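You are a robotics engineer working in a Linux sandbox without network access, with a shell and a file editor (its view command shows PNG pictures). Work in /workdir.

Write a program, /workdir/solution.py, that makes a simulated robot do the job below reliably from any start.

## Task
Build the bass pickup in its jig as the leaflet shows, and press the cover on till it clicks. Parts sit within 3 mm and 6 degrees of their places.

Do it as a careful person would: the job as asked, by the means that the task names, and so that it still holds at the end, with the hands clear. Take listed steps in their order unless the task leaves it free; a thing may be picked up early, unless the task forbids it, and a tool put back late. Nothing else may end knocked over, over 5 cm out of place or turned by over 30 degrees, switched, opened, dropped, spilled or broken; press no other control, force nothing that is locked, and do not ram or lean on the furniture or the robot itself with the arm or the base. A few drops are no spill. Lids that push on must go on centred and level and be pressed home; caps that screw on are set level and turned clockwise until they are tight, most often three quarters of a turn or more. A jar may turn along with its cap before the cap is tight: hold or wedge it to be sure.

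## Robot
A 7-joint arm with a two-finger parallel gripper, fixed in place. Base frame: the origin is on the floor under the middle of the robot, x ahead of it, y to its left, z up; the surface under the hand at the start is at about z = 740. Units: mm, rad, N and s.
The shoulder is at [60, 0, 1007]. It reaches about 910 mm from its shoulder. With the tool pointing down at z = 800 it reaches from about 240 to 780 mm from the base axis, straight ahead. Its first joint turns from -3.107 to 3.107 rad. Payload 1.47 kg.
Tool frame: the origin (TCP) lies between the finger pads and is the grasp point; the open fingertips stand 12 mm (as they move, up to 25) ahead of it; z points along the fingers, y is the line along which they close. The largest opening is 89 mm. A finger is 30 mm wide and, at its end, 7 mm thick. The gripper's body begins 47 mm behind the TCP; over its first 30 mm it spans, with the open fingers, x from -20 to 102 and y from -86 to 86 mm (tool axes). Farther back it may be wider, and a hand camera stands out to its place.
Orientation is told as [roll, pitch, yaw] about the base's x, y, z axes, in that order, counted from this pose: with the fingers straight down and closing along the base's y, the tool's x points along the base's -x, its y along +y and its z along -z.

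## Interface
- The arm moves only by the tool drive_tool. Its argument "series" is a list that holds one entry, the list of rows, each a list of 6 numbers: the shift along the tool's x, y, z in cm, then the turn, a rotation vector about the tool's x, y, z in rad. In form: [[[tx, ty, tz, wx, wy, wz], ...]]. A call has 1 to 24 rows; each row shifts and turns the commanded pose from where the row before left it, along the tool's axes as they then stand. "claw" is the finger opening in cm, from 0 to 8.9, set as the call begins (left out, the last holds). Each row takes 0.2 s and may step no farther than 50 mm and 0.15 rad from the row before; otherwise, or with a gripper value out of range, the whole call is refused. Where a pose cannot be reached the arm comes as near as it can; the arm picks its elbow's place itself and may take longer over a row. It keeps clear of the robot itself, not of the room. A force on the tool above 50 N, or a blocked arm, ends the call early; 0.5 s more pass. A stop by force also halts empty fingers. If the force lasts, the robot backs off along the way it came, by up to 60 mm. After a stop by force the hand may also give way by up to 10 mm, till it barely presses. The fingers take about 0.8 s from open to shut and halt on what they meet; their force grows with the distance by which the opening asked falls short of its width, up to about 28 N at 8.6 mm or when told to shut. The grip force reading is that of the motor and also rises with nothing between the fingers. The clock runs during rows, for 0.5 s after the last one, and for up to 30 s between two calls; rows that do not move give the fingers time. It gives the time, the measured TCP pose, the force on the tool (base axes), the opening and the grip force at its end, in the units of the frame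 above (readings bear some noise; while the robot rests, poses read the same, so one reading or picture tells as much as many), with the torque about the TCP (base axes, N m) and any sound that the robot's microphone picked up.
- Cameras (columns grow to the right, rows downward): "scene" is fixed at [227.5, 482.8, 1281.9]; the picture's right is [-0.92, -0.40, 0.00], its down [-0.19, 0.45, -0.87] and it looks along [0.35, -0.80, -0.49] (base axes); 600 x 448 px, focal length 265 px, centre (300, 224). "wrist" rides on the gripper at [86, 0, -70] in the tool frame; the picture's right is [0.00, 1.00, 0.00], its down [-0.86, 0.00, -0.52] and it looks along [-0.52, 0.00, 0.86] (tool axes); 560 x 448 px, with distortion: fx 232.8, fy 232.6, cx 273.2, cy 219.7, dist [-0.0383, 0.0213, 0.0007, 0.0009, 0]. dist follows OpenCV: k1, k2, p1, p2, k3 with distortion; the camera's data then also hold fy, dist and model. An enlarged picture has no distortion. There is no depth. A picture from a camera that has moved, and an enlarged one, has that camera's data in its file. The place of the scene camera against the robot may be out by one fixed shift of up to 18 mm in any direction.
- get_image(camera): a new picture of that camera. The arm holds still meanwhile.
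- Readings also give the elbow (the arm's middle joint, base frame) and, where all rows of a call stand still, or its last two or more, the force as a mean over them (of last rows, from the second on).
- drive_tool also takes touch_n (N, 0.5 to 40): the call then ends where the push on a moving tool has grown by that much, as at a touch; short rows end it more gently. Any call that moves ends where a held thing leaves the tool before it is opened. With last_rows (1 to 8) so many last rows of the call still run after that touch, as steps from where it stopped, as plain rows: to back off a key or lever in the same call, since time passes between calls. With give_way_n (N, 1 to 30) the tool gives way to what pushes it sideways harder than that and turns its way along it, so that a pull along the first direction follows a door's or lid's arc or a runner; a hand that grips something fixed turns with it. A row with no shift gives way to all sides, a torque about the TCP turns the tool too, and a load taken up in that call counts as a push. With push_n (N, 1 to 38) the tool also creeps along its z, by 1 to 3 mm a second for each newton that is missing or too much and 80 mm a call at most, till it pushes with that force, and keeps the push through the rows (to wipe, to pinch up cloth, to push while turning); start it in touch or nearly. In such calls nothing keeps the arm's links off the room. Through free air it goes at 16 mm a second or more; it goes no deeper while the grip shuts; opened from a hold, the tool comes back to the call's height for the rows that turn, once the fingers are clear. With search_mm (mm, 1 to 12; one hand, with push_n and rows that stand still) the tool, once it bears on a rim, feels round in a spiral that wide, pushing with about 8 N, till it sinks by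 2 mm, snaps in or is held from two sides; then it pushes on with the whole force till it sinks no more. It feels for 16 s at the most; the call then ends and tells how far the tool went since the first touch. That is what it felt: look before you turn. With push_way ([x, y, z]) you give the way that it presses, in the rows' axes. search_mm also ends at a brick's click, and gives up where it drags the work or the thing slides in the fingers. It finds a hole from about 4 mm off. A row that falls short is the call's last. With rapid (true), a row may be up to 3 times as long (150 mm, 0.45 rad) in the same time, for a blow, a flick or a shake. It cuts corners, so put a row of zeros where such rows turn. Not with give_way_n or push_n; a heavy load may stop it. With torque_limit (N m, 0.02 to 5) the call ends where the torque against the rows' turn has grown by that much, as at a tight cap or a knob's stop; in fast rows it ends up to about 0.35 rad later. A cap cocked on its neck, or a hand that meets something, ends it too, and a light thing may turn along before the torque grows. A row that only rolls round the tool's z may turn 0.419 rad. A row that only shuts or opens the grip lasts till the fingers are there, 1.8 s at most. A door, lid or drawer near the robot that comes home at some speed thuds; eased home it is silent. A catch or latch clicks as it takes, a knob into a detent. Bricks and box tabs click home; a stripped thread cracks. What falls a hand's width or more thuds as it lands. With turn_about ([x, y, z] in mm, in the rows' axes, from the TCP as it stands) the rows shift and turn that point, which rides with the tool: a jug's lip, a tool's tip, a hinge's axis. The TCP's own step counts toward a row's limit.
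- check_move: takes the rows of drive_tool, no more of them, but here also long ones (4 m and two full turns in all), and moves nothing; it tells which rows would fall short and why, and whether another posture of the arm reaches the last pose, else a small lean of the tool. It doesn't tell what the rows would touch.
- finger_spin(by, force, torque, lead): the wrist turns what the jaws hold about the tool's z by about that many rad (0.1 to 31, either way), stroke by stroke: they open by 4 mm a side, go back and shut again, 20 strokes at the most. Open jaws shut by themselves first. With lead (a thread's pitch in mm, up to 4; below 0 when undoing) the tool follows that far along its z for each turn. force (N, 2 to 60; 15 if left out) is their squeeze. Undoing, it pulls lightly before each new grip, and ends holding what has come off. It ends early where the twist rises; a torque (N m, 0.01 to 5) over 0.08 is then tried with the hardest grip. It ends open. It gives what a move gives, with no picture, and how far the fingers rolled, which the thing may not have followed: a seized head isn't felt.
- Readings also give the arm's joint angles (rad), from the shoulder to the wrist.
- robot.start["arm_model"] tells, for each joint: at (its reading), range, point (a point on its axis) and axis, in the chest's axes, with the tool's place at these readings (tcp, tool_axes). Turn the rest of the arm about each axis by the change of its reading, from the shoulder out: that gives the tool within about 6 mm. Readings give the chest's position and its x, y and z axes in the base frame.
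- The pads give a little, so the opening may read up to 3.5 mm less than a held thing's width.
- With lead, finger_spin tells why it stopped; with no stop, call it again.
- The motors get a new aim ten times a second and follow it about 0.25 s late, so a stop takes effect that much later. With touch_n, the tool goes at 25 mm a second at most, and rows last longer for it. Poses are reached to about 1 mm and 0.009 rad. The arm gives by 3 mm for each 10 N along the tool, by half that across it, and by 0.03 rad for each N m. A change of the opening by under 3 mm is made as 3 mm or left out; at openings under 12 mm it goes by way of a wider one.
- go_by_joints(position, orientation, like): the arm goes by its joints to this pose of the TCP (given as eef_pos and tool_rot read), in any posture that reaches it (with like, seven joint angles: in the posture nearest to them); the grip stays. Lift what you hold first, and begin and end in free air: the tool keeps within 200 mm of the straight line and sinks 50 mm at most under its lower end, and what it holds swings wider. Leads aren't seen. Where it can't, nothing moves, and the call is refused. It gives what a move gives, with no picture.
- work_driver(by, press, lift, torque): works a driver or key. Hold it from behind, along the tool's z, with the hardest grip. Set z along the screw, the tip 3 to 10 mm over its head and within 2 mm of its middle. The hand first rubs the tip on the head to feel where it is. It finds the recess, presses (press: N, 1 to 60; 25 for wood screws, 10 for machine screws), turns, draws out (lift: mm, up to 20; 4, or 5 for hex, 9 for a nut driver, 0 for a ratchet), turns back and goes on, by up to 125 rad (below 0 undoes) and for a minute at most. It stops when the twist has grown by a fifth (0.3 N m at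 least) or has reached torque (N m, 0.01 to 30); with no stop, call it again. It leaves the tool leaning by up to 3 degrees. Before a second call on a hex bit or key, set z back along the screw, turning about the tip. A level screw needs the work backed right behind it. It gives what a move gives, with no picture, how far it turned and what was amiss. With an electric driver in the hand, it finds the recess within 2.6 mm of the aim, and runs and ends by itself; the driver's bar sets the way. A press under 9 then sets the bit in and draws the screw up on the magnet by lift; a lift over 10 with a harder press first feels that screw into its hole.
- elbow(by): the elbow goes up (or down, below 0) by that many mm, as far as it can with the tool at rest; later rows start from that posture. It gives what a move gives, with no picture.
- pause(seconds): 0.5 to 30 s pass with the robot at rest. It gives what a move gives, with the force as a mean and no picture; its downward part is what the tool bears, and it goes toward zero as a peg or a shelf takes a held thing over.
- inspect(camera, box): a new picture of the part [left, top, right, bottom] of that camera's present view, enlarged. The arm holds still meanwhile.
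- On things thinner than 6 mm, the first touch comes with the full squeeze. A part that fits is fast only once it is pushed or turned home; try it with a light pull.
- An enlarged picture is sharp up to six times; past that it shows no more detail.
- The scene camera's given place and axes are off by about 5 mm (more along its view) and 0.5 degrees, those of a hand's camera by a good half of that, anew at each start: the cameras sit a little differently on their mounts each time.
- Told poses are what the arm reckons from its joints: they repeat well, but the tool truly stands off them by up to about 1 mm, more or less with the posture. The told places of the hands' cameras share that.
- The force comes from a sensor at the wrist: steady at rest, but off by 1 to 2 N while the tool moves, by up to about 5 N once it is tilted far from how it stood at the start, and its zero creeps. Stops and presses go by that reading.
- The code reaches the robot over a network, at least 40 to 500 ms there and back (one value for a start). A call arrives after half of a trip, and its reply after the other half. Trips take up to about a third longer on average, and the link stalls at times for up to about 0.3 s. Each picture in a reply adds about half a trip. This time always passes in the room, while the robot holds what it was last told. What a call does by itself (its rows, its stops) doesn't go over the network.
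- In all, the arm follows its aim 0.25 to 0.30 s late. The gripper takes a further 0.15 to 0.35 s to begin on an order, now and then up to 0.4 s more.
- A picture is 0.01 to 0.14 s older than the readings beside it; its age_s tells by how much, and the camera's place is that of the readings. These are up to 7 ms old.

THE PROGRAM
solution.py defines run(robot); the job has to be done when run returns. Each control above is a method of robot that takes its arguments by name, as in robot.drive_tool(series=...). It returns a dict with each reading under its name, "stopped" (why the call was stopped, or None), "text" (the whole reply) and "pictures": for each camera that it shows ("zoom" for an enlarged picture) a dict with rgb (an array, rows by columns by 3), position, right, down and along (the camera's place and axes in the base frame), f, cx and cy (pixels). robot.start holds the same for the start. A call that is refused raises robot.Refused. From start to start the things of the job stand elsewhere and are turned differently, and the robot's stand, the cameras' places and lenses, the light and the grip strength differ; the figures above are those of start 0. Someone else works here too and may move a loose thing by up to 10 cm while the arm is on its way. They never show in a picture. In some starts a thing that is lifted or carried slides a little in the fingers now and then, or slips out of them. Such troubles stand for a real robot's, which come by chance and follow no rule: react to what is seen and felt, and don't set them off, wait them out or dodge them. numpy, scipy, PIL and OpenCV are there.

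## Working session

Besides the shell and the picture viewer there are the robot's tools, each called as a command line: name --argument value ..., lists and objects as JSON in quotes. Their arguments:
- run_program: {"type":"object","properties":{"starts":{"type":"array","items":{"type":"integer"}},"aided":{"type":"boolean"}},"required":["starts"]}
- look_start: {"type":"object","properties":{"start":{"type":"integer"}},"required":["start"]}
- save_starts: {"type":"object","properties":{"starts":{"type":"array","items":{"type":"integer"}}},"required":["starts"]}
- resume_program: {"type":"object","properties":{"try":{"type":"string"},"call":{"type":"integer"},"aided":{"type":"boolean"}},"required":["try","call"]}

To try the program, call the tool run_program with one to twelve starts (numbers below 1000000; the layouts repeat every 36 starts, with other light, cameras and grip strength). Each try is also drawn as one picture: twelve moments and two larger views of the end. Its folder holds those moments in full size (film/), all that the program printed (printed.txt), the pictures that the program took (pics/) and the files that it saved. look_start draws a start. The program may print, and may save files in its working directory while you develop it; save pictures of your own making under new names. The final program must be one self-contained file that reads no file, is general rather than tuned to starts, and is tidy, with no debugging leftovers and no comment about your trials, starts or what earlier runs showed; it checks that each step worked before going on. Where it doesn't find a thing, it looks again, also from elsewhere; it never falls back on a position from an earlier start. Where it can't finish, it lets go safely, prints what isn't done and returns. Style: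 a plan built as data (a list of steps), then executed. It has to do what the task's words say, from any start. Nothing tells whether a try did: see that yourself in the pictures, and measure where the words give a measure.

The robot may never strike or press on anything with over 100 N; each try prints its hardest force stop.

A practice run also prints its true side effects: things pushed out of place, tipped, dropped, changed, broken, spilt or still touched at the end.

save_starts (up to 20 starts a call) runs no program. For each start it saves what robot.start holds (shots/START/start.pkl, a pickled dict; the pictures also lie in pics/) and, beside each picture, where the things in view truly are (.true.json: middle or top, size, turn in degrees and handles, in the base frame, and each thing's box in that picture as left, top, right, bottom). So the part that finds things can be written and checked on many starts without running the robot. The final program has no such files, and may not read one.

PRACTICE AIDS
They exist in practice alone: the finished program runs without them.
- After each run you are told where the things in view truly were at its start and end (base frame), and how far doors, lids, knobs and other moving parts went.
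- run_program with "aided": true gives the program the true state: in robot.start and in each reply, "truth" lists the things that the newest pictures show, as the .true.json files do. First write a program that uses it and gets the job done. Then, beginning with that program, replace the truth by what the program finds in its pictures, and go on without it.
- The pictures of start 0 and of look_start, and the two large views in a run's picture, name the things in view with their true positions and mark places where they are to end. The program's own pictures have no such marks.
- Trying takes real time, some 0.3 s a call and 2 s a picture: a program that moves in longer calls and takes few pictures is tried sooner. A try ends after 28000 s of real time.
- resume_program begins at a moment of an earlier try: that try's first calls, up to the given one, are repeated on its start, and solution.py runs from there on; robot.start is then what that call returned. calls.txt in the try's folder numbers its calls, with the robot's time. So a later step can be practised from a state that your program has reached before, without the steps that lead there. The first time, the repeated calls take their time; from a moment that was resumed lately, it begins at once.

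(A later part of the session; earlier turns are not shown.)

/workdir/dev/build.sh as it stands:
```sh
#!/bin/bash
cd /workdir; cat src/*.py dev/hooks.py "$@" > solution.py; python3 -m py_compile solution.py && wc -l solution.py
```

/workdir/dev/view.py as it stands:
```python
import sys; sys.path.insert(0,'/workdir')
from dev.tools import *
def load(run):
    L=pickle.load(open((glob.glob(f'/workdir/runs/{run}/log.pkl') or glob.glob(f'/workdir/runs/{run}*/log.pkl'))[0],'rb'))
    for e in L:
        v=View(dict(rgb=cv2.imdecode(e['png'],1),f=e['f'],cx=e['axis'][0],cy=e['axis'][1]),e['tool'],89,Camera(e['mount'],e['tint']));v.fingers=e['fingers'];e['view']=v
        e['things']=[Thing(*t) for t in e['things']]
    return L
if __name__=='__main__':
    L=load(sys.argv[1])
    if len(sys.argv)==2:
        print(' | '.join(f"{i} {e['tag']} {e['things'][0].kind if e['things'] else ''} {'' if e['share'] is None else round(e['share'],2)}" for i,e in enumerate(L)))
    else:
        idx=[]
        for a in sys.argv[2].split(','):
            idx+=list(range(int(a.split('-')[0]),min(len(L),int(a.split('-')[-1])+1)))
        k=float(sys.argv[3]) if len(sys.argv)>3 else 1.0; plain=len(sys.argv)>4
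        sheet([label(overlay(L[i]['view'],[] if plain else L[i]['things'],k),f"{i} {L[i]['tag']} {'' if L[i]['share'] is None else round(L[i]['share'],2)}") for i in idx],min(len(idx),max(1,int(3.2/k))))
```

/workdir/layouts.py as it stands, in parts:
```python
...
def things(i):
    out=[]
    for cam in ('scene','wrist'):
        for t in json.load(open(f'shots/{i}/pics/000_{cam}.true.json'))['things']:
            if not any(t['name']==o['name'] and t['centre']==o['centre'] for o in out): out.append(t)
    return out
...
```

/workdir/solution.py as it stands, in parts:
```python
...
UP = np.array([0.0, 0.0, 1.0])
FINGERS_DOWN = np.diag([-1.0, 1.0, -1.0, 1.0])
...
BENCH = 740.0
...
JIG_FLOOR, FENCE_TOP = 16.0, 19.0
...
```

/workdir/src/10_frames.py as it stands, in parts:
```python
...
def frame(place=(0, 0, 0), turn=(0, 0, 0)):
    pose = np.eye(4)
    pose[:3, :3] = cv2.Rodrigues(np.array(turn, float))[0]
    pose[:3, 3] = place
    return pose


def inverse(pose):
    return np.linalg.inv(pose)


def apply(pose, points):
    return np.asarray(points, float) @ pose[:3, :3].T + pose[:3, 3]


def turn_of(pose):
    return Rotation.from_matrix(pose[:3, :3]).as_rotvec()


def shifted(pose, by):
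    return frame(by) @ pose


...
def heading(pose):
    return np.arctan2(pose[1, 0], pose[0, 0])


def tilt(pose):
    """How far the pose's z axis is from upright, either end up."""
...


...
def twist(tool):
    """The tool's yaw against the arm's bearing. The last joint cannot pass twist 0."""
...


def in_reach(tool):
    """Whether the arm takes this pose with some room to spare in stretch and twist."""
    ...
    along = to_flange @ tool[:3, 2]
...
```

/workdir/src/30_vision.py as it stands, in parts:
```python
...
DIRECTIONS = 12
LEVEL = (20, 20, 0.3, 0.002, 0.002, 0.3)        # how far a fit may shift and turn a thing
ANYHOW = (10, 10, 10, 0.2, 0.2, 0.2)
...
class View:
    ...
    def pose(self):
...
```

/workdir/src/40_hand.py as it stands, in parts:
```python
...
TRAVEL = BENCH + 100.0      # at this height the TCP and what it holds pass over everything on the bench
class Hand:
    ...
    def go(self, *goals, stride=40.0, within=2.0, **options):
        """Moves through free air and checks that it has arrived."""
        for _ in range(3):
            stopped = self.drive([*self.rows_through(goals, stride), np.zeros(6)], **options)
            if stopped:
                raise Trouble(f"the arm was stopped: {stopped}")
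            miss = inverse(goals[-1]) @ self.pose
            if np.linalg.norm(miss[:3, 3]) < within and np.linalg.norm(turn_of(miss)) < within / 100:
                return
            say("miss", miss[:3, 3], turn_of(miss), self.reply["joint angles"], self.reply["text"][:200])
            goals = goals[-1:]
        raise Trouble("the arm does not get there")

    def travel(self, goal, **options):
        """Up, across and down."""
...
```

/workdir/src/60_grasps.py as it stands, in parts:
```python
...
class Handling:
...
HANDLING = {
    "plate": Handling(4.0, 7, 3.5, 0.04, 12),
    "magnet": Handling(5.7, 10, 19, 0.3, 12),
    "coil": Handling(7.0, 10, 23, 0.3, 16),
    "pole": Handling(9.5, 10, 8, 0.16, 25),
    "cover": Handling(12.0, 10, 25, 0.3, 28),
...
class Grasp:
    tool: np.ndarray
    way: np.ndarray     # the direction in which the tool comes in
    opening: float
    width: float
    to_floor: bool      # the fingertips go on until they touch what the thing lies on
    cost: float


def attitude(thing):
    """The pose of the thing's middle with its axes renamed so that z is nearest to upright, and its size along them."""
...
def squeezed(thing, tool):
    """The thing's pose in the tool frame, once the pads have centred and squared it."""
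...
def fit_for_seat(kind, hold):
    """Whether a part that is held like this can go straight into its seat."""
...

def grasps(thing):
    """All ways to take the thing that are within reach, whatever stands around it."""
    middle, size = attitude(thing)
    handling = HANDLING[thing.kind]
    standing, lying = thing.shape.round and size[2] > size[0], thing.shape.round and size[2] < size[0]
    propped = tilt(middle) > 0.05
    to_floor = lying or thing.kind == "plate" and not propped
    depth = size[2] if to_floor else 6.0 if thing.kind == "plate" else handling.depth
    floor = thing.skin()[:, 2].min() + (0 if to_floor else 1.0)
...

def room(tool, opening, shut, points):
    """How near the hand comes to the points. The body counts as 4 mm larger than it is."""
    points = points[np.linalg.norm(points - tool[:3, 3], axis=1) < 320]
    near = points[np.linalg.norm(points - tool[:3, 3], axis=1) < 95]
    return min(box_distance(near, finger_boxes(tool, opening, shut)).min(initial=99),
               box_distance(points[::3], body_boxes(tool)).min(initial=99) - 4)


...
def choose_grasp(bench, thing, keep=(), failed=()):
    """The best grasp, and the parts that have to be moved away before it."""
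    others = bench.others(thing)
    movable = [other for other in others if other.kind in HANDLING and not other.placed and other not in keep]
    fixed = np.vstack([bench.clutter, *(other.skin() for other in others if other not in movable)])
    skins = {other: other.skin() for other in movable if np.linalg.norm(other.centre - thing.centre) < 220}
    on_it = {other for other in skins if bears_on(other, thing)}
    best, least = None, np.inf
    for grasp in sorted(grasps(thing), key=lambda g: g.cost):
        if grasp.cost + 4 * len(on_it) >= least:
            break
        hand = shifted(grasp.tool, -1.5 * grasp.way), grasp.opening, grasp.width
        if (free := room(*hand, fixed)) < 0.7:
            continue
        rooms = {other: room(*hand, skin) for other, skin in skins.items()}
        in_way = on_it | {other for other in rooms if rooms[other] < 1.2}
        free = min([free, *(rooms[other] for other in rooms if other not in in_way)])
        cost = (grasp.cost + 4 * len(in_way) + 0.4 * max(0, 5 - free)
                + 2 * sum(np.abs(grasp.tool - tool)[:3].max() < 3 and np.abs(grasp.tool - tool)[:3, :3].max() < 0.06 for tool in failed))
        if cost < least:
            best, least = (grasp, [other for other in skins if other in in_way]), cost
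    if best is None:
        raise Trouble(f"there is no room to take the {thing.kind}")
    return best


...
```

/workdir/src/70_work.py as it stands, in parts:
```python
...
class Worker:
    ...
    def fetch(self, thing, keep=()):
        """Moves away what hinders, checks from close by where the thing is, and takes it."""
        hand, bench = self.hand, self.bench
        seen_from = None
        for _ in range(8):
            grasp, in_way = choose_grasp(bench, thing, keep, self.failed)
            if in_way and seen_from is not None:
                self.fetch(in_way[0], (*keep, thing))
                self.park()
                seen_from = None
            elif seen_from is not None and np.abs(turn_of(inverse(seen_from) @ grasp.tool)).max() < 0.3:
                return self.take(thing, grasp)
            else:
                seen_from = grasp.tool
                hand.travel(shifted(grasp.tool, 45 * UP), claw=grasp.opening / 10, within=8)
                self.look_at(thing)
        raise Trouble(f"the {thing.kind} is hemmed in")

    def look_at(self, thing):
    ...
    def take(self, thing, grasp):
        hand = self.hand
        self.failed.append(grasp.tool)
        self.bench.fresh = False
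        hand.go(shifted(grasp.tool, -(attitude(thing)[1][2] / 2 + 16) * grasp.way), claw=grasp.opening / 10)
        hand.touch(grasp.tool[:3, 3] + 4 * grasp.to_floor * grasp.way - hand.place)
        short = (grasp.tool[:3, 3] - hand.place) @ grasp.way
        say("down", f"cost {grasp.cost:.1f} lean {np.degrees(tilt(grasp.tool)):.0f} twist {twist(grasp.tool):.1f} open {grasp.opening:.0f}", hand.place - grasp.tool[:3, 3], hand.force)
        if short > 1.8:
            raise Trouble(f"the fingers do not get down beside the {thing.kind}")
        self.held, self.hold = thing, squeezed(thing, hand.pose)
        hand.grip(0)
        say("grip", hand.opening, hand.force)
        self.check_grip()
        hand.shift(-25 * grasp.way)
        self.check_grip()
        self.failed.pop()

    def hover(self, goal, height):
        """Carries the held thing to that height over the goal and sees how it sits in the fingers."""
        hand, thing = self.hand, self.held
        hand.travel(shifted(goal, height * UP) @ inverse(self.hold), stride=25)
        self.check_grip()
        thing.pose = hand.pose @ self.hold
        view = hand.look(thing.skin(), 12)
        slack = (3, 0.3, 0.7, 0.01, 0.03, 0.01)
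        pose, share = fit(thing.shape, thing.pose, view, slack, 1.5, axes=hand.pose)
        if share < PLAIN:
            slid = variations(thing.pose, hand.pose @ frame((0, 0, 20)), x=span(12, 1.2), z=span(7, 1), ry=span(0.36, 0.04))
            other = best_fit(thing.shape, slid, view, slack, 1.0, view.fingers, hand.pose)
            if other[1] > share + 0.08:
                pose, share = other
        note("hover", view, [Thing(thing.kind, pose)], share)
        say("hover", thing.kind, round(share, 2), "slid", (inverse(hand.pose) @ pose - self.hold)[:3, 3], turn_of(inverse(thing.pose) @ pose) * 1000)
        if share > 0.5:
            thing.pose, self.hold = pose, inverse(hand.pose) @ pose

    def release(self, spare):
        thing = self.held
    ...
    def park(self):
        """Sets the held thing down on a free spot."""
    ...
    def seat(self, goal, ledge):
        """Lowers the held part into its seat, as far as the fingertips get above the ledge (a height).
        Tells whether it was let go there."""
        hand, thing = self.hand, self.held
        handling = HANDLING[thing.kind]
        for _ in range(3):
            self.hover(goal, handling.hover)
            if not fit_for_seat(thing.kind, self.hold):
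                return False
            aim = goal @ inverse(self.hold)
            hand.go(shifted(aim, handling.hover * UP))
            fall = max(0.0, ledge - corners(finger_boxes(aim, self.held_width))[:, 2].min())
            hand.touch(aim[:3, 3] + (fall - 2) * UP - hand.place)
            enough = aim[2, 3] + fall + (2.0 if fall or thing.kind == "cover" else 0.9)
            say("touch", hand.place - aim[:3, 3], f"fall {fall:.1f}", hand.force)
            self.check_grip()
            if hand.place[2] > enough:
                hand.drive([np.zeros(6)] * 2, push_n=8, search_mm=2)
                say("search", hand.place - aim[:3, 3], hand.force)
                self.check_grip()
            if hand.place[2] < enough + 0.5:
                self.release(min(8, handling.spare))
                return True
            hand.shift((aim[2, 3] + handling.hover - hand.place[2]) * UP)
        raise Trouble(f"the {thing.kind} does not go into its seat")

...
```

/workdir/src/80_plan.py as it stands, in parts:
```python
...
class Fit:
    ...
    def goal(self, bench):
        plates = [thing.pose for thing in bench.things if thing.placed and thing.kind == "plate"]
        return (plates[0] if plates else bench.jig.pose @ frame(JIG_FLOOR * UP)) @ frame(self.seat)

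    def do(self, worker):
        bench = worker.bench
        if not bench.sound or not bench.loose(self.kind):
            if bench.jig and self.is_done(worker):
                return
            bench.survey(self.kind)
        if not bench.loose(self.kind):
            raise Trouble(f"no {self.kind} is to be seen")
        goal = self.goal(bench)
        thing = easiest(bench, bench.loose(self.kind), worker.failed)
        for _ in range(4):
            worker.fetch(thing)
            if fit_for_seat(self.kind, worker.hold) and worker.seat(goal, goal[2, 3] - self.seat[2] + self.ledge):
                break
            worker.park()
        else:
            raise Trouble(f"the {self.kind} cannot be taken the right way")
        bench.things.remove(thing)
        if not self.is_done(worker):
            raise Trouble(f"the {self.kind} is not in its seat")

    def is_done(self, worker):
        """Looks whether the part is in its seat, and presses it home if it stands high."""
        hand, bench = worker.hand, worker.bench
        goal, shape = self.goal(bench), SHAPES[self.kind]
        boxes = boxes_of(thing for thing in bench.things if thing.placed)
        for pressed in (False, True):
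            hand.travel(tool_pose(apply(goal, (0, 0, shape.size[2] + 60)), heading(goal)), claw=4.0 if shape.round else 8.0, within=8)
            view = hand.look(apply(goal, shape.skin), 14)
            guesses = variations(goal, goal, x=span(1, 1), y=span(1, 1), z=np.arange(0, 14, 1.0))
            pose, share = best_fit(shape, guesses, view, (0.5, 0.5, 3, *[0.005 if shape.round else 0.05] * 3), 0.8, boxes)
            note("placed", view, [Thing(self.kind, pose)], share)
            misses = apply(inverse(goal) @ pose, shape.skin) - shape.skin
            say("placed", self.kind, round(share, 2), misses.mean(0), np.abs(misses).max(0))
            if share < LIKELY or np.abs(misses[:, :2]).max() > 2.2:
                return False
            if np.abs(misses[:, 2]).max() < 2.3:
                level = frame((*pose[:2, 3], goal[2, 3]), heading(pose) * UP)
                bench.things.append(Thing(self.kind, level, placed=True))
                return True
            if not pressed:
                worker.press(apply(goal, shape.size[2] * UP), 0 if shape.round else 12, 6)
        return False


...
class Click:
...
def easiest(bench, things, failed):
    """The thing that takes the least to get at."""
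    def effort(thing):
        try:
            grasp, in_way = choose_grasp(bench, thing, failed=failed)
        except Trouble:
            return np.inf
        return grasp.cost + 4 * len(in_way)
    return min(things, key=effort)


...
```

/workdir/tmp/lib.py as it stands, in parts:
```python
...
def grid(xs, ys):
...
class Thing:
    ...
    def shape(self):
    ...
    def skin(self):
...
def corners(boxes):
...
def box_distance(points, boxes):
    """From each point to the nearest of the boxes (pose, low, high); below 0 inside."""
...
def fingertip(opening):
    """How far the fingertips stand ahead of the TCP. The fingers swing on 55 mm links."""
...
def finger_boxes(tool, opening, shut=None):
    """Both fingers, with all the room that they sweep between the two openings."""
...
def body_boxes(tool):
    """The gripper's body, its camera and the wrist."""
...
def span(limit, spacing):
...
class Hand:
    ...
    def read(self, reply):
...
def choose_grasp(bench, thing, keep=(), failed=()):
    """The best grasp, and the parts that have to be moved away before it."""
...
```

```bash
cd /workdir && python3 - <<'E'
s=open('src/60_grasps.py').read()
a=s.index('def grasps(thing):'); b=s.index('def room(')
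s=s[:a]+'''def grip_choices(shape, size):
    """Ways to set the fingers on a thing of that size: cost, spin, offset along it, pitch and roll."""
    standing, lying = shape.round and size[2] > size[0], shape.round and size[2] < size[0]
    choices = []
    for spin in np.arange(0, 2 * np.pi, np.pi / (12 if standing else 2)):
        length, width = size[:2] if abs(np.cos(spin)) > 0.5 else size[1::-1]
        if width < 80:
            offsets = span(8, 4) if length < 15 else span(length / 2 + 3, 6)
            choices += [(abs(offset) / min(length / 2, 20) + 5 * abs(pitch) + 10 * abs(roll) + lying, spin, offset, pitch, roll)
                        for offset, pitch, roll in itertools.product(offsets, span(0.35, 0.07), span(0.35 * (size[2] > 10), 0.07))]
        if lying and length > width:        # steeply slanted, so that it can be stood up
            choices.append((0.0, spin, 6.2 - length / 2, -np.pi / 3, 0.0))
    return sorted(choices)


def grasps(thing):
    """The ways to take the thing that are within reach, each after a cost that none of the later ones is below."""
    middle, size = attitude(thing)
    handling = HANDLING[thing.kind]
    to_floor = thing.shape.round and size[2] < size[0] or thing.kind == "plate" and tilt(middle) < 0.05
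    depth = size[2] if to_floor else max(handling.depth, 5.5)
    floor = thing.skin()[:, 2].min() + (0 if to_floor else 1.0)
    for base, spin, offset, pitch, roll in grip_choices(thing.shape, size):
        length, width = size[:2] if abs(np.cos(spin)) > 0.5 else size[1::-1]
        side = np.sign(pitch) * (length > 15)       # slanted fingers take a long thing with their lower corner
        lead = 9 * side * (abs(pitch) < 1)
        tool = (middle @ frame(turn=spin * UP) @ frame((offset + lead, 0, size[2] / 2 - depth), (roll, pitch, 0))
                @ FINGERS_DOWN @ frame((15 * side, 0, -fingertip(width))))
        if not in_reach(tool):
            continue
        for spare in (handling.spare, 5):
            tips = apply(tool, [(x, y * ((width + spare) / 2 + 7), fingertip(width)) for x, y in grid((-15, 15), (-1, 1))])
            raised = max(0, floor - tips[:, 2].min())
            if depth - raised - abs(roll) * width / 2 > 2.2 and in_reach(shifted(tool, (TRAVEL - tool[2, 3]) * UP)):
                grasp = Grasp(shifted(tool, raised * UP), -middle[:3, 2], width + spare, width, to_floor)
                direct = abs(roll) < 0.2 and fit_for_seat(thing.kind, squeezed(thing, grasp.tool))
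                grasp.cost = base + 0.1 * abs(twist(tool) - np.pi / 2) + 0.5 * (spare == 5) + 3 * (not direct)
                yield base, grasp


'''+s[b:]
s=s.replace('''    cost: float


def attitude''','''    cost: float = 0.0


def attitude''')
s=s.replace('''    for grasp in sorted(grasps(thing), key=lambda g: g.cost):
        if grasp.cost + 4 * len(on_it) >= least:
            break
        hand = shifted(grasp.tool, -1.5 * grasp.way), grasp.opening, grasp.width
        if (free := room(*hand, fixed)) < 0.7:
''','''    for base, grasp in grasps(thing):
        if base + 4 * len(on_it) >= least:
            break
        hand = shifted(grasp.tool, -1.5 * grasp.way), grasp.opening, grasp.width
        if grasp.cost >= least or (free := room(*hand, fixed)) < 0.7:
''')
open('src/60_grasps.py','w').write(s)
E
python3 dev/evalplan.py
```

```text
0 1s 
1 1s 
2 1s coil c2.1 lean11 x-7 o10 
3 1s 
4 20s pole c1.0 lean0 x-4 o10 
5 1s 
6 1s 
7 2s pole c4.5 lean16 x-4 o10 REGRASP
8 1s 
9 22s pole c2.2 lean4 x-7 o10  | cover c1.1 lean12 x-8 o10 
10 3s pole c0.8 lean8 x2 o10  | pole c4.5 lean16 x-4 o10 REGRASP
11 1s 
12 1s 
13 1s 
14 35s coil c1.4 lean8 x0 o10  | coil c0.7 lean4 x0 o10  | pole c1.9 lean0 x8 o10 
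15 11s pole c1.0 lean0 x-4 o10 
16 1s coil c1.8 lean9 x-6 o10  | coil c1.5 lean12 x-2 o10 
17 1s 
18 1s coil c0.8 lean8 x-7 o10 
19 3s magnet c5.3 lean4 x-42 o10 REGRASP
20 104s pole c3.9 lean11 x-6 o10  | pole c0.8 lean8 x-2 o10 
21 1s 
22 45s magnet c3.5 lean4 x-0 o10 REGRASP | pole c0.8 lean8 x-2 o10  | pole c2.5 lean8 x6 o10 
23 56s coil c0.7 lean4 x0 o10  | pole c2.2 lean4 x-7 o10 
24 1s coil c0.9 lean8 x-7 o10 
25 1s 
26 1s 
27 1s 
28 1s 
29 1s magnet c0.1 lean0 x-0 o10 ['pole'] | coil c1.5 lean16 x-8 o10  | pole c0.8 lean8 x2 o10 
30 79s pole c3.2 lean9 x6 o10 
31 1s coil c5.8 lean16 x-0 o10  | cover c1.4 lean8 x0 o10 
32 73s pole c3.0 lean11 x-2 o10 
33 2s plate c4.1 lean12 x-6 o7 REGRASP | magnet c0.8 lean4 x-0 o10 
34 1s magnet c1.4 lean12 x-1 o10  | coil c1.4 lean6 x-0 o10 
35 54s coil c2.1 lean16 x-4 o10  | pole c2.2 lean4 x7 o10 
```

```bash
cd /workdir && python3 - <<'E'
from dev.sub import sub
f='src/60_grasps.py'
sub(f,"span(0.35 * (size[2] > 10), 0.07))]","span(rolls, 0.07))]")
sub(f,"    choices = []\n","    choices, rolls = [], 0.35 if size[2] > 10 and not shape.round else 0.0\n")
sub(f,'''    points = points[np.linalg.norm(points - tool[:3, 3], axis=1) < 320]
    near = points[np.linalg.norm(points - tool[:3, 3], axis=1) < 95]
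    return min(box_distance(near, finger_boxes(tool, opening, shut)).min(initial=99),
               box_distance(points[::3], body_boxes(tool)).min(initial=99) - 4)
''','''    distances = []
    for boxes, margin in ((finger_boxes(tool, opening, shut), 0), (body_boxes(tool), 4)):
        ends = corners(boxes)
        near = points[((points > ends.min(0) - 12) & (points < ends.max(0) + 12)).all(1)]
        distances.append(box_distance(near, boxes).min() - margin if len(near) else 8.0)
    return min(distances)
''')
sub(f,'''    fixed = np.vstack([bench.clutter, *(other.skin() for other in others if other not in movable)])
''','''    fixed = np.vstack([bench.clutter, *(other.skin() for other in others if other not in movable)])
    fixed = fixed[np.linalg.norm(fixed - thing.centre, axis=1) < 130 + 2 * (fixed[:, 2] - BENCH)]
''')
sub(f,"< 220}","< 160}")
sub(f,"    cost: float = 0.0\n","    direct: bool = False    # the part can go straight into its seat\n    cost: float = 0.0\n")
sub(f,"                direct = abs(roll)","                grasp.direct = abs(roll)")
sub(f,"3 * (not direct)","3 * (not grasp.direct)")
f='src/70_work.py'
sub(f,'''                return self.take(thing, grasp)
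''','''                self.take(thing, grasp)
                return grasp
''')
sub(f,'''        if share > 0.5:
            thing.pose, self.hold = pose, inverse(hand.pose) @ pose
''','''        if share > 0.5:
            thing.pose, self.hold = pose, inverse(hand.pose) @ pose
        return share > 0.5
''')
sub(f,'''            self.hover(goal, handling.hover)
            if not fit_for_seat(thing.kind, self.hold):
''','''            if not self.hover(goal, handling.hover) or not fit_for_seat(thing.kind, self.hold):
''')
sub('src/80_plan.py','''            worker.fetch(thing)
            if fit_for_seat(self.kind, worker.hold) and worker.seat(''','''            if worker.fetch(thing).direct and worker.seat(''')
E
python3 dev/evalplan.py 4 9 14 20 22 23 30 32 35; dev/build.sh
```

```text
4 4s pole c1.0 lean0 x-4 o10 
9 4s pole c2.2 lean4 x-7 o10  | cover c1.1 lean12 x-8 o10 
14 5s coil c1.4 lean8 x0 o10  | coil c0.7 lean4 x0 o10  | pole c1.9 lean0 x8 o10 
20 11s pole c5.4 lean16 x0 o10 REGRASP | pole c0.8 lean8 x-2 o10 
22 6s magnet c3.5 lean4 x-0 o10 REGRASP | pole c0.8 lean8 x-2 o10  | pole c2.5 lean8 x6 o10 
23 6s coil c0.7 lean4 x0 o10  | pole c2.2 lean4 x-7 o10 
30 9s pole c5.3 lean16 x0 o10 REGRASP
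32 6s pole c5.3 lean16 x-0 o10 REGRASP
35 7s coil c2.1 lean16 x-4 o10  | pole c2.2 lean4 x7 o10 
1392 solution.py
```

```bash
cd /workdir && python3 - <<'E'
from dev.sub import sub
f='src/60_grasps.py'
sub(f,"span(8, 4) if length < 15","span(12, 3) if length < 15")
sub(f,'"pole": Handling(9.5, 10, 8, 0.16, 25)','"pole": Handling(9.5, 10, 3.5, 0.16, 25)')
E
python3 dev/evalplan.py 4 20 30 32; dev/build.sh
```

```text
4 5s pole c1.5 lean8 x-1 o10 
20 13s pole c5.2 lean16 x-1 o10 REGRASP | pole c0.8 lean8 x-2 o10 
30 14s pole c5.7 lean0 x-12 o10 REGRASP
32 10s pole c5.6 lean0 x-12 o10 REGRASP
1392 solution.py
```

run_program --starts '[45]' --aided true

```text
start 45: the program ran to its end; ended at 749 s after 277 calls; force stops 0; side effects: none; picture: runs/015_start45/film.png
truly, at the start (base frame, mm): pickup base plate middle [467.0, -69.0, 756.0], turned -11.0 degrees; ceramic bar magnet middle [752.0, 101.0, 744.0], turned 4.0 degrees; wound bass coil middle [729.0, -60.0, 746.0], turned -73.0 degrees; wound bass coil middle [480.0, 80.0, 746.0], turned 14.0 degrees; steel pole piece middle [650.0, 55.0, 751.0], turned -108.0 degrees; steel pole piece middle [658.0, 154.0, 751.0], turned 60.0 degrees; steel pole piece middle [635.0, -91.0, 751.0], turned 171.0 degrees; steel pole piece middle [492.0, -146.0, 751.0], turned -105.0 degrees; steel pole piece middle [461.0, 25.0, 751.0], turned -70.0 degrees; steel pole piece middle [672.0, -105.0, 751.0], turned 43.0 degrees; steel pole piece middle [738.0, 34.0, 751.0], turned -114.0 degrees; bass pickup cover middle [743.0, 298.0, 751.0], turned -14.0 degrees; plate rest middle [532.0, -110.0, 745.0], turned -90.0 degrees; pole piece stand middle [557.0, 235.0, 748.0], turned -90.0 degrees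; pickup leaflet middle [926.0, -40.0, 873.0], turned -90.0 degrees
truly, at the end (base frame, mm): pickup base plate middle [597.0, 50.0, 767.0], turned -90.0 degrees; wound bass coil middle [609.0, 49.0, 772.0], turned -90.0 degrees; wound bass coil middle [586.0, 49.0, 772.0], turned -90.0 degrees; steel pole piece middle [585.0, 77.0, 771.0], turned 161.0 degrees; steel pole piece middle [609.0, 77.0, 771.0], turned 43.0 degrees; steel pole piece middle [585.0, 20.0, 771.0], turned -177.0 degrees; steel pole piece middle [608.0, 39.0, 771.0], turned -90.0 degrees; steel pole piece middle [585.0, 39.0, 771.0], turned -77.0 degrees; steel pole piece middle [609.0, 20.0, 771.0], turned 54.0 degrees; steel pole piece middle [609.0, 58.0, 771.0], turned -103.0 degrees; steel pole piece middle [585.0, 59.0, 771.0], turned -82.0 degrees; bass pickup cover middle [597.0, 50.0, 771.0], turned -90.0 degrees; plate rest middle [532.0, -110.0, 745.0], turned -90.0 degrees; pole piece stand middle [557.0, 235.0, 748.0], turned -90.0 degrees; pickup leaflet middle [926.0, -40.0, 873.0], turned -90.0 degrees
The pickup is built.
```

```bash
cd /workdir; cut -c1-190 runs/015_start45/log.txt | head -120
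```

```text
[45 p20] calibration [-0.8 -0.5  1.3  0.8  0.3 -0.6  0.1  0.1 -1.6] [0.3 0.6 0.4 0.6 0.4]
[47 p20] rise -1.441360134997808
[52 p22] examine pole [ 673.6 -105.2  740.1] yaw -9.5 tilt 0.5 0.94 [ 672.7 -106.6  740.2] yaw -25.0 tilt 0.5 0.81
[52 p22] survey jig(598,50,0) stand(558,234,0) cover(744,298,0) plate(468,-69,5) rest(533,-111,0) coil(730,-60,0) coil(481,80,0) magnet(753,101,0) pole(461,23,0) pole(493,-146,0) pole(650,56
[54 p23] look plate [468.7 -70.7 744.6] yaw 169.2 tilt 5.4 0.87 moved [ 0.1 -1.2 -0.3]
[56 p23] down cost 3.2 lean 5 twist 3.1 open 61 [0.3 0.1 0.4] [-0.1 -0.1  0.3]
[57 p23] grip 54.1 [-0.  -0.1  1. ]
[60 p24] hover plate 0.86 slid [ 0.2  0.2 -0.5] [-1.7  8.1  2.5]
[62 p24] park plate [380. -60. 740.] yaw 79.4 tilt 0.0 [ 0.4 -0.6  0.7] [-1.6 -0.1  2.9]
[66 p25] look plate [380.7 -60.4 739.4] yaw 79.2 tilt 0.2 0.94 moved [ 0.7 -0.4 -0.6]
[68 p25] down cost 0.0 lean 0 twist 1.6 open 61 [ 0.3 -0.3 -2. ] [-0.6  0.   0.5]
[69 p25] grip 54.1 [-3.1  0.2  7.8]
[72 p26] hover plate 0.84 slid [0.2 0.1 1.6] [-3.3  3.8 -5.2]
[74 p26] touch [-0.   0.8  1.9] fall 0.0 [-0.2  0.   0. ]
[75 p26] search [-0.8  0.3 -1.2] [-0.8 -2.6  7.3]
[79 p27] placed plate 0.68 [-1.1  0.8  0.2] [1.2 0.9 0.6]
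[81 p28] look magnet [753.3 101.3 739.8] yaw 4.6 tilt 0.0 0.87 moved [ 0.7  0.  -0.2]
[83 p28] down cost 1.1 lean 0 twist 3.1 open 22 [-0.4 -0.5 -0.3] [-0.1 -0.4  0.1]
[84 p28] grip 12.0 [-0.  -0.2  0.3]
[87 p29] hover magnet 0.69 slid [-0.7 -0.   0.8] [-0.5 20.3 -3. ]
[89 p29] touch [-0.5 -0.2 -0.1] fall 0.0 [ 0.3 -0.4 -0.1]
[93 p30] placed magnet 0.91 [-0.   0.9 -0.2] [0.1 1.  0.9]
[95 p31] look coil [729.6 -60.5 739.1] yaw 107.2 tilt 0.1 0.84 moved [-0.3 -0.5 -0.8]
[97 p31] down cost 0.0 lean 0 twist 2.0 open 32 [-0.2  0.6 -0.7] [ 0.  -0.2 -0.2]
[98 p31] grip 22.1 [ 0.1 -0.2  0. ]
[101 p32] hover coil 0.9 slid [-0.4  0.2  0.8] [-0.5  0.   9.2]
[103 p32] touch [ 0.3 -0.3  9.8] fall 0.0 [-0.1 -0.2 -0.7]
[104 p32] search [ 0.6  0.1 -1.3] [-2.4  0.2  6.9]
[108 p33] placed coil 0.9 [-0.2 -0.7 -0.8] [0.3 0.8 1.2]
[110 p34] look coil [480.8  79.6 739.3] yaw 14.2 tilt 0.1 0.91 moved [-0.3 -0.6 -0.7]
[112 p34] down cost 0.2 lean 0 twist 3.2 open 32 [-0.2  0.5 -0.3] [ 0.1 -0.3  0.2]
[113 p34] grip 22.1 [ 0.  -0.3  0.2]
[116 p35] hover coil 0.85 slid [-0.5  0.2  0.6] [ 1.5 -1.  10.7]
[118 p35] touch [0.8 0.1 4.8] fall 6.8 [-0.9 -0.1  1. ]
[122 p36] placed coil 0.92 [ 0.3 -0.9 -1.1] [0.3 1.  1.4]
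[124 p37] look pole [ 672.3 -106.2  739.9] yaw 0.7 tilt 0.5 0.88 moved [-1.3 -1.  -0.2]
[126 p37] down cost 0.0 lean 0 twist 1.5 open 20 [-0.4  0.3  0.8] [ 0.1 -0.2 -0.2]
[127 p37] grip 9.6 [ 0.1 -0.3  0. ]
[130 p38] hover pole 0.83 slid [-0.4  0.1  0.2] [-6.3  1.3 -0.4]
[132 p38] touch [-0.  -0.1  2.6] fall 4.9 [ 0.2 -0.2  0. ]
[136 p39] placed pole 0.94 [ 1.  -0.  -1.7] [1.  0.  1.7]
[138 p40] look pole [ 491.6 -147.1  739.8] yaw -14.2 tilt 0.0 0.94 moved [-1.1 -1.1 -0.2]
[140 p40] down cost 0.0 lean 0 twist 1.7 open 20 [-0.1  0.4 -0.8] [ 0.2 -0.1 -0.1]
[141 p40] grip 9.6 [ 0.2 -0.2 -0.1]
[144 p41] hover pole 0.85 slid [-0.1  0.   0.3] [-7.5  0.5 -0.1]
[146 p41] touch [-0.4 -0.1  4.4] fall 6.3 [ 0.2 -0.2 -0.1]
[150 p42] placed pole 0.93 [-0.7  0.3 -0.1] [0.7 0.3 0.1]
[152 p43] look pole [737.9  32.7 739.7] yaw -2.6 tilt 0.0 0.89 moved [ 0.2 -2.1 -0.3]
[154 p43] down cost 0.0 lean 0 twist 1.5 open 20 [-0.3  0.8 -0.3] [ 0.4 -0.2  0. ]
[155 p43] grip 9.1 [ 0.4 -0.2  0.1]
[158 p44] hover pole 0.84 slid [-1.1  0.2  1. ] [-4.2  3.5  0.2]
[160 p44] touch [-0.2 -0.   3.1] fall 5.2 [ 0.4 -0.2  0.6]
[164 p45] placed pole 0.92 [-0.7  0.2  0.4] [0.7 0.2 0.4]
[166 p46] look pole [658.5 152.9 739.7] yaw -7.3 tilt 0.0 0.91 moved [-0.3 -0.3 -0.3]
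[168 p46] down cost 0.0 lean 0 twist 1.5 open 20 [-0.2 -0.2  0.3] [ 0.2 -0.3 -0.2]
[169 p46] grip 9.1 [ 0.3 -0.3 -0.1]
[172 p47] hover pole 0.84 slid [-0.1  0.2  0.7] [-3.6  4.2  0.1]
[174 p47] touch [-0.2 -0.4  3.8] fall 5.0 [ 0.4 -0.3 -0.3]
[178 p48] placed pole 0.89 [-0.6 -0.2  0.2] [0.6 0.2 0.2]
[180 p49] look pole [635.3 -91.9 739.8] yaw -11.2 tilt 0.0 0.91 moved [-1.  -0.1 -0.2]
[182 p49] down cost 0.0 lean 0 twist 1.5 open 20 [ 1.  -0.4 -0.5] [ 0.3 -0.4  0. ]
[183 p49] grip 9.6 [ 0.3 -0.4  0.1]
[186 p50] hover pole 0.83 slid [0.1 0.1 0.1] [-1.3  1.8 -0.1]
[188 p50] touch [ 0.  -0.2  4.6] fall 6.3 [ 0.4 -0.5 -0.2]
[192 p51] placed pole 0.92 [-0.6 -0.2  0.2] [0.6 0.2 0.2]
[194 p52] look pole [461.7  24.8 739.9] yaw -12.5 tilt 0.0 0.9 moved [ 0.3  2.1 -0.1]
[196 p52] down cost 0.0 lean 0 twist 1.6 open 20 [-0.5  0.   0.2] [ 0.3 -0.2  0. ]
[197 p52] grip 9.1 [ 0.3 -0.1  0.1]
[200 p53] hover pole 0.85 slid [0.5 0.2 0.4] [-0.5  8.3 -0.2]
[202 p53] touch [-0.  -0.6  3.9] fall 5.4 [ 0.  -0.2  0. ]
[206 p54] placed pole 0.92 [-0.7 -0.2  0.2] [0.7 0.2 0.2]
[208 p55] look pole [756.2 235.3 739.8] yaw -4.5 tilt 0.0 0.74 moved [-0.9 -2.7 -0.2]
[210 p56] look pole [758.  236.5 739.6] yaw -13.7 tilt 0.0 0.89 moved [ 1.8  1.2 -0.2]
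[212 p57] look pole [756.9 235.9 739.4] yaw -19.4 tilt 0.1 0.81 moved [-1.  -0.6 -0.2]
[214 p58] look pole [757.9 236.5 739.2] yaw -17.7 tilt 0.1 0.88 moved [ 0.9  0.6 -0.2]
[216 p59] look pole [757.2 236.1 739. ] yaw -22.5 tilt 0.1 0.79 moved [-0.7 -0.4 -0.2]
[218 p60] look pole [757.5 237.1 739. ] yaw -14.6 tilt 0.1 0.91 moved [ 0.3  1.1 -0. ]
[220 p61] look pole [757.2 236.5 738.9] yaw -14.2 tilt 0.1 0.82 moved [-0.2 -0.6 -0.1]
[222 p61] down cost 0.8 lean 8 twist 0.7 open 20 [-0.2  0.3  0.1] [ 0.1 -0.6  0.2]
[223 p61] grip 9.6 [ 0.2 -0.5  0.2]
[226 p62] hover pole 0.81 slid [ 0.3  0.1 -0. ] [-1.4  1.8 -0.1]
[228 p62] touch [0.4 0.1 5.8] fall 7.9 [ 0.2 -0.6 -0.2]
[232 p63] placed pole 0.95 [ 1.  -0.3 -1.7] [1.  0.3 1.7]
[234 p64] look pole [650.9  55.  739.9] yaw -16.2 tilt 0.0 0.89 moved [ 0.9 -1.4 -0.1]
[236 p64] down cost 5.0 lean 0 twist 3.0 open 20 [ 0.  -0.   1.1] [ 0.  -0.5  0.1]
[237 p64] grip 9.1 [ 0.  -0.4  0. ]
[240 p65] hover pole 0.69 slid [0.1 0.3 0.5] [-3.3  5.4  0. ]
[242 p65] park pole [440.  60. 740.] yaw 99.0 tilt 0.0 [ 0.  -0.4 -0. ] [ 0.2 -0.4  0.3]
[246 p66] look pole [440.8  60.6 739.9] yaw 91.2 tilt 0.0 0.92 moved [ 0.8  0.6 -0.1]
[248 p66] down cost 0.0 lean 0 twist 1.7 open 20 [0.3 0.3 0.3] [-0.1 -0.3  0. ]
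[249 p66] grip 9.6 [ 0.  -0.4  0.1]
[252 p67] hover pole 0.81 slid [0.1 0.1 0.6] [-0.7 12.5  0. ]
[254 p67] touch [0.  0.5 3. ] fall 5.2 [ 0.1 -0.3  0.4]
[258 p68] placed pole 0.91 [-0.6  0.3  0.1] [0.6 0.3 0.1]
[260 p69] look cover [743.2 298.1 738.1] yaw 166.0 tilt 0.1 0.96 moved [-0.4  0.5 -1.6]
[262 p69] down cost 1.1 lean 12 twist 2.5 open 62 [-0.2 -0.4  0.8] [ 0.  -0.2  0.2]
[263 p69] grip 52.5 [-0.1 -0.2  0.2]
[266 p70] hover cover 0.9 slid [-0.   0.2  0.6] [-1.3 -2.3  2.7]
[268 p70] touch [ 0.1 -0.5  1.8] fall 0.0 [ 0.2  0.  -0.1]
[272 p71] placed cover 0.97 [ 0.5  0.3 -1. ] [0.5 0.4 1.1]
[275 p71] EVENT snap None [598.5, 49.4, 804.0]
[275 p71] press 20 -3.62 [-4.9 -0.3 17.4] True
[276 p71] EVENT None stopped in row 3: the held thing left the tool; the commanded pose is now the measured one [595.6, 49.3, 812.1]
[277 p71] cpu 223
```

View /workdir/runs/015_start45/film.png

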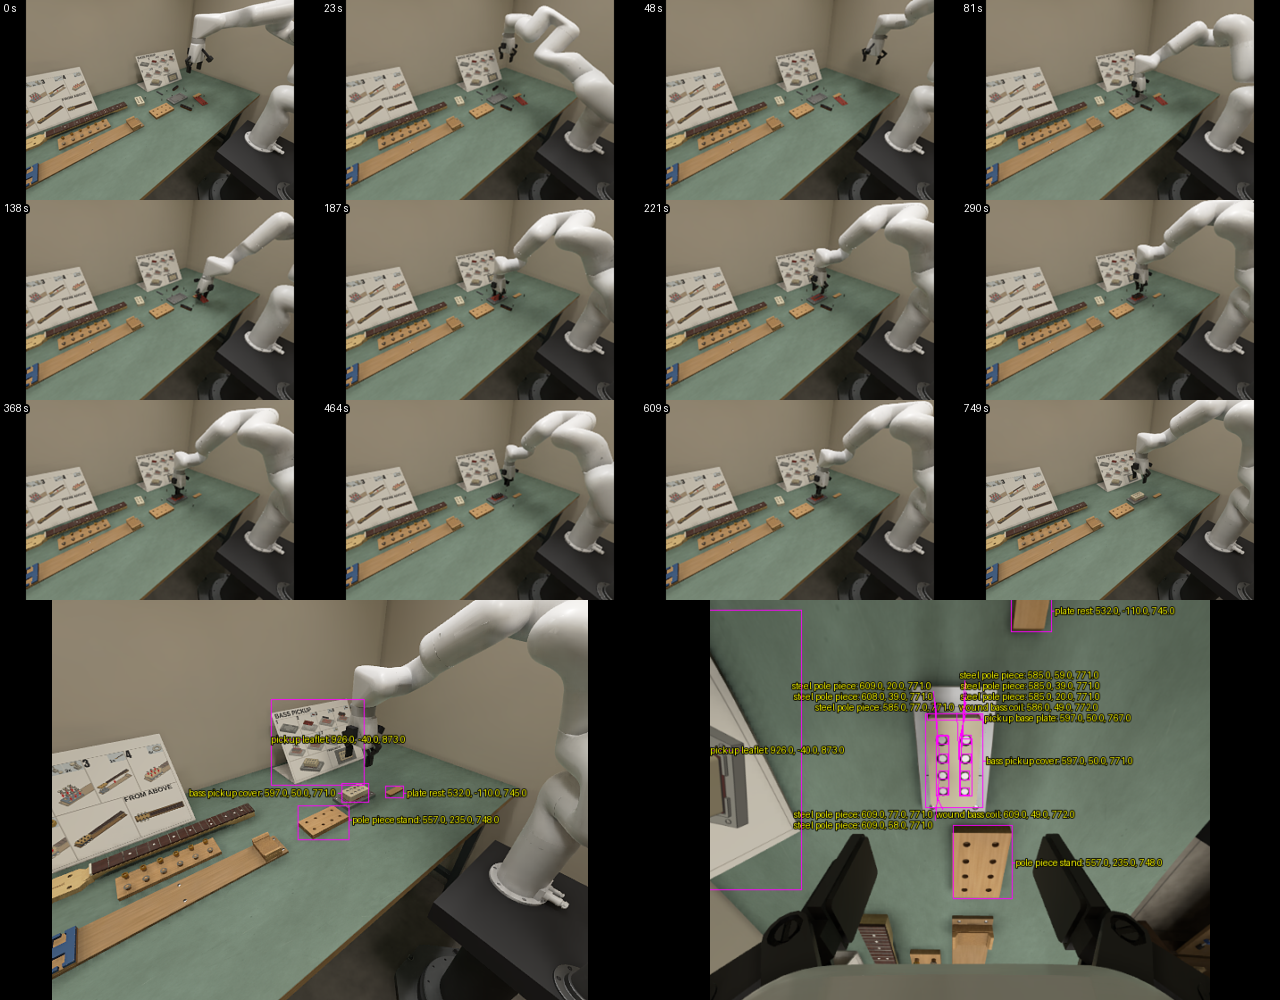

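```bash
cd /workdir && ls -l --time-style=full-iso runs/015_start45 | cut -c24-; ls -l --time-style=full-iso runs/015_start45/pics | sed -n '2p;30p;60p;90p;$p' | cut -c24-; ls -l --time-style=full-iso runs/013_start6 | cut -c24-; uptime; grep -n "" runs/015_start45/calls.txt | sed -n '30,56p'
```

```text
t     5996 1970-01-01 00:00:00.000000000 +0000 calls.txt
t     4096 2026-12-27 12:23:03.759244866 +0000 film
t  1174510 1970-01-01 00:00:00.000000000 +0000 film.png
t 21293094 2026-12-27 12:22:35.419245178 +0000 log.pkl
t     7108 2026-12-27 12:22:35.391245178 +0000 log.txt
t      545 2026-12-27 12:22:35.421452963 +0000 more.pkl
t     4096 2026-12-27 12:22:11.099701681 +0000 pics
t       21 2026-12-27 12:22:35.391245178 +0000 printed.txt
t    66138 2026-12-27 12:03:24.699257854 +0000 solution.py
t    195 1970-01-01 00:00:00.000000000 +0000 000_scene.json
t    193 1970-01-01 00:00:00.000000000 +0000 033_zoom.json
t    194 1970-01-01 00:00:00.000000000 +0000 099_zoom.json
t    196 1970-01-01 00:00:00.000000000 +0000 181_zoom.json
t 312112 1970-01-01 00:00:00.000000000 +0000 314_zoom.png

t     4409 1970-01-01 00:00:00.000000000 +0000 calls.txt
t     4096 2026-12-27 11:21:41.059285434 +0000 film
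t  1106818 1970-01-01 00:00:00.000000000 +0000 film.png
t 16151255 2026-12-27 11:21:26.151285599 +0000 log.pkl
t     4096 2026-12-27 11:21:25.836109720 +0000 pics
t    14744 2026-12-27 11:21:26.131285599 +0000 printed.txt
t    35144 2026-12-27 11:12:19.338809909 +0000 solution.py
 12:24:20 up  2:22,  0 users,  load average: 0.01, 0.14, 0.29
30:30 44.7 s drive_tool
31:31 44.9 s inspect
32:32 47.8 s drive_tool
33:33 48.0 s inspect
34:34 56.5 s drive_tool
35:35 57.5 s drive_tool
36:36 57.7 s inspect
37:37 62.3 s drive_tool
38:38 62.5 s inspect
39:39 66.8 s drive_tool
40:40 67.1 s inspect
41:41 73.9 s drive_tool
42:42 74.8 s drive_tool
43:43 75.0 s inspect
44:44 77.8 s drive_tool
45:45 78.0 s inspect
46:46 80.6 s drive_tool
47:47 82.7 s drive_tool
48:48 84.7 s drive_tool
49:49 105.9 s drive_tool
50:50 106.1 s inspect
51:51 123.3 s drive_tool
52:52 123.5 s inspect
53:53 128.2 s drive_tool
54:54 128.3 s inspect
55:55 130.3 s drive_tool
56:56 133.9 s drive_tool
```

```bash
cd /workdir && for d in runs/014_*; do echo $d $(stat -c %y $d/solution.py | cut -c12-19) $(stat -c %y $d/log.pkl | cut -c12-19) $(tail -1 $d/calls.txt); done; python3 dev/view.py 015_start45 27,29,55,65,39,21 0.9
```

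```text
runs/014_start10 11:30:24 11:32:05 49 87.9 s drive_tool
runs/014_start12 11:30:22 11:32:10 48 95.5 s drive_tool
runs/014_start19 11:29:59 11:31:45 47 91.1 s drive_tool
runs/014_start21 11:29:41 11:31:37 48 96.9 s drive_tool
runs/014_start24 11:29:41 11:31:15 47 72.5 s drive_tool
runs/014_start25 11:30:24 11:32:12 47 97.0 s drive_tool
runs/014_start26 11:30:20 11:32:00 49 78.5 s drive_tool
runs/014_start29 11:29:41 11:31:22 48 78.8 s drive_tool
runs/014_start31 11:29:57 11:31:36 48 78.7 s drive_tool
runs/014_start34 11:29:56 11:31:32 48 73.3 s drive_tool
runs/014_start35 11:29:58 11:31:43 48 90.6 s drive_tool
runs/014_start9 11:29:40 11:30:06 17 18.7 s drive_tool
```

View /workdir/tmp/a.png

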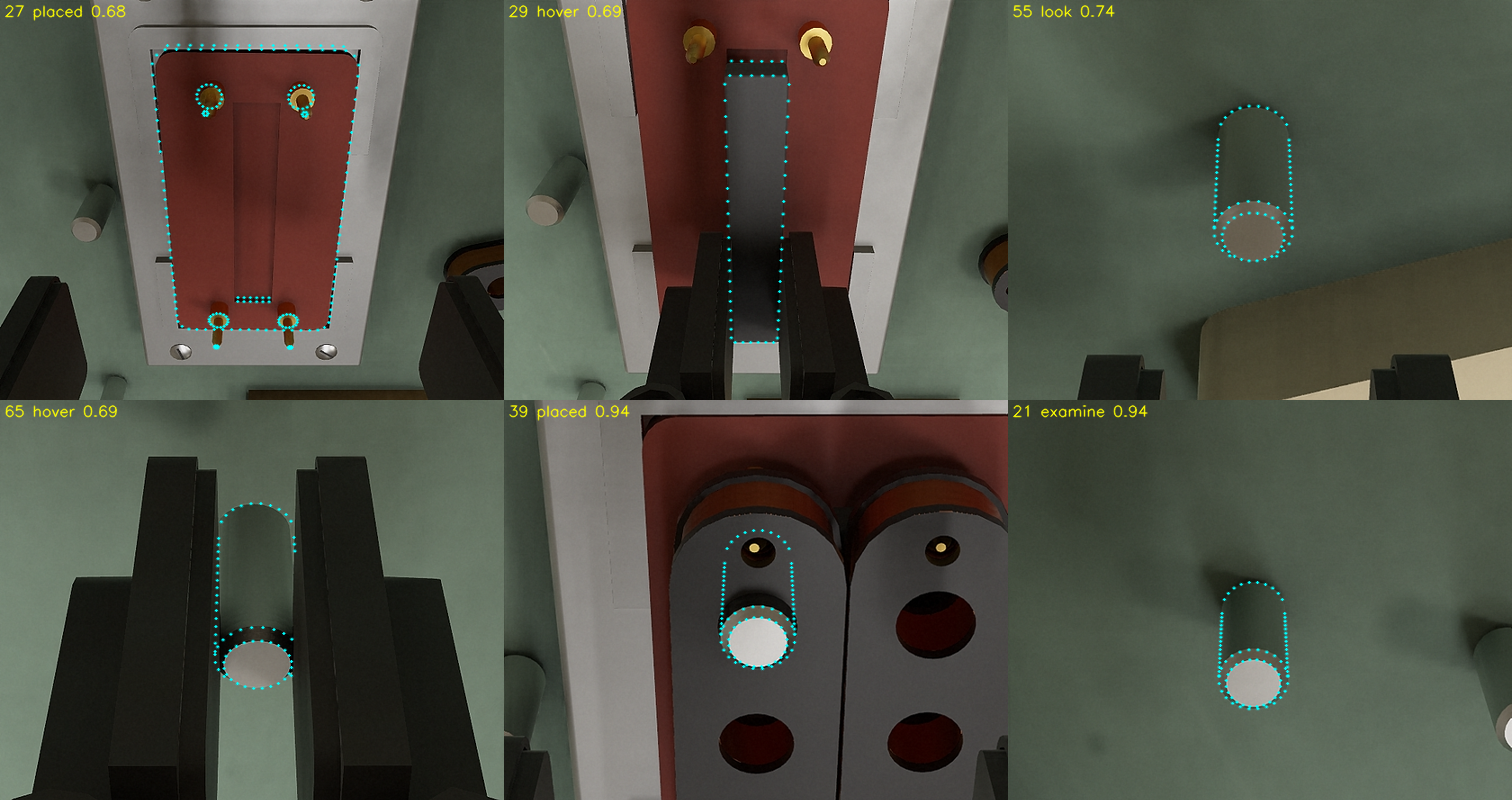

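```bash
cd /workdir && python3 - <<'E'
from dev.sub import sub
sub('src/40_hand.py','''            if stopped:
                raise''','''            if stopped and "left the tool" not in stopped:
                raise''')
sub('src/30_vision.py',"LEVEL = (20, 20, 0.3, 0.002, 0.002, 0.3)  ","LEVEL = (20, 20, 0.05, 0.002, 0.002, 0.3) ")
f='src/70_work.py'
sub(f,'''        seen_from = None
        for _ in range(8):
            grasp, in_way = choose_grasp(bench, thing, keep, self.failed)
            if in_way and seen_from is not None:
                self.fetch(in_way[0], (*keep, thing))
                self.park()
                seen_from = None
            elif seen_from is not None and np.abs(turn_of(inverse(seen_from) @ grasp.tool)).max() < 0.3:
                self.take(thing, grasp)
                return grasp
            else:
                seen_from = grasp.tool
                hand.travel(shifted(grasp.tool, 45 * UP), claw=grasp.opening / 10, within=8)
                self.look_at(thing)
        raise''','''        grasp, in_way = choose_grasp(bench, thing, keep, self.failed)
        for looks in range(6):
            hand.travel(shifted(grasp.tool, 45 * UP), claw=grasp.opening / 10, within=8)
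            self.look_at(thing)
            grasp, in_way = choose_grasp(bench, thing, keep, self.failed)
            if in_way:
                self.fetch(in_way[0], (*keep, thing))
                self.park()
            elif looks or np.linalg.norm(turn_of(inverse(hand.pose) @ grasp.tool)) < 0.4:
                self.take(thing, grasp)
                return grasp
        raise''')
sub(f,'''        hand.go(shifted(grasp.tool, -(attitude(thing)[1][2] / 2 + 16) * grasp.way), claw=grasp.opening / 10)
''','''        hand.go(shifted(grasp.tool, 45 * UP), shifted(grasp.tool, -(attitude(thing)[1][2] / 2 + 16) * grasp.way), claw=grasp.opening / 10)
''')
f='src/80_plan.py'
sub(f,'''        plates = [thing.pose for thing in bench.things if thing.placed and thing.kind == "plate"]
        return (plates[0] if plates else bench.jig.pose @ frame(JIG_FLOOR * UP)) @ frame(self.seat)
''','''        return bench.jig.pose @ frame(JIG_FLOOR * UP + self.seat)
''')
sub(f,'''                level = frame((*pose[:2, 3], goal[2, 3]), heading(pose) * UP)
                bench.things.append(Thing(self.kind, level, placed=True))
''','''                bench.things.append(Thing(self.kind, goal, placed=True))
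''')
sub(f,'''    def effort(thing):
        try:
            grasp, in_way = choose_grasp(bench, thing, failed=failed)
        except Trouble:
            return np.inf
        return grasp.cost + 4 * len(in_way)
    return min(things, key=effort)
''','''    efforts = dict.fromkeys(things, np.inf)
    for thing in things if len(things) > 1 else ():
        with suppress(Trouble):
            grasp, in_way = choose_grasp(bench, thing, failed=failed)
            efforts[thing] = grasp.cost + 4 * len(in_way)
        if efforts[thing] < 1:
            break
    return min(things, key=efforts.get)
''')
E
dev/build.sh; cat > dev/digest.py <<'E'
import sys,glob,re
run=sys.argv[1]
for d in sorted(glob.glob(f'/workdir/runs/{run}_start*'),key=lambda d:int(d.split('start')[1])):
    s=int(d.split('start')[1])
    try: L=open(d+'/log.txt').read().splitlines()
    except FileNotFoundError: print(s,'no log'); continue
    P=open(d+'/printed.txt').read().strip().splitlines()
    n=lambda k:sum(f'] {k}' in l for l in L)
    print(f"== {s} (L{s%36}) {P[-1][:50] if P else ''} | surveys {n('survey')} parks {n('park')} searches {n('search')} presses {n('press')} {L[-1]}")
    for l in L:
        if ('TROUBLE' in l or 'EVENT' in l and 'snap' not in l or 'miss' in l) and not (L.index(l)>0 and 'press' in L[L.index(l)-1] and 'EVENT' in l):
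            print('  ',re.sub('; the commanded pose.*one','',l)[:150])
E
```

```text
1388 solution.py
```

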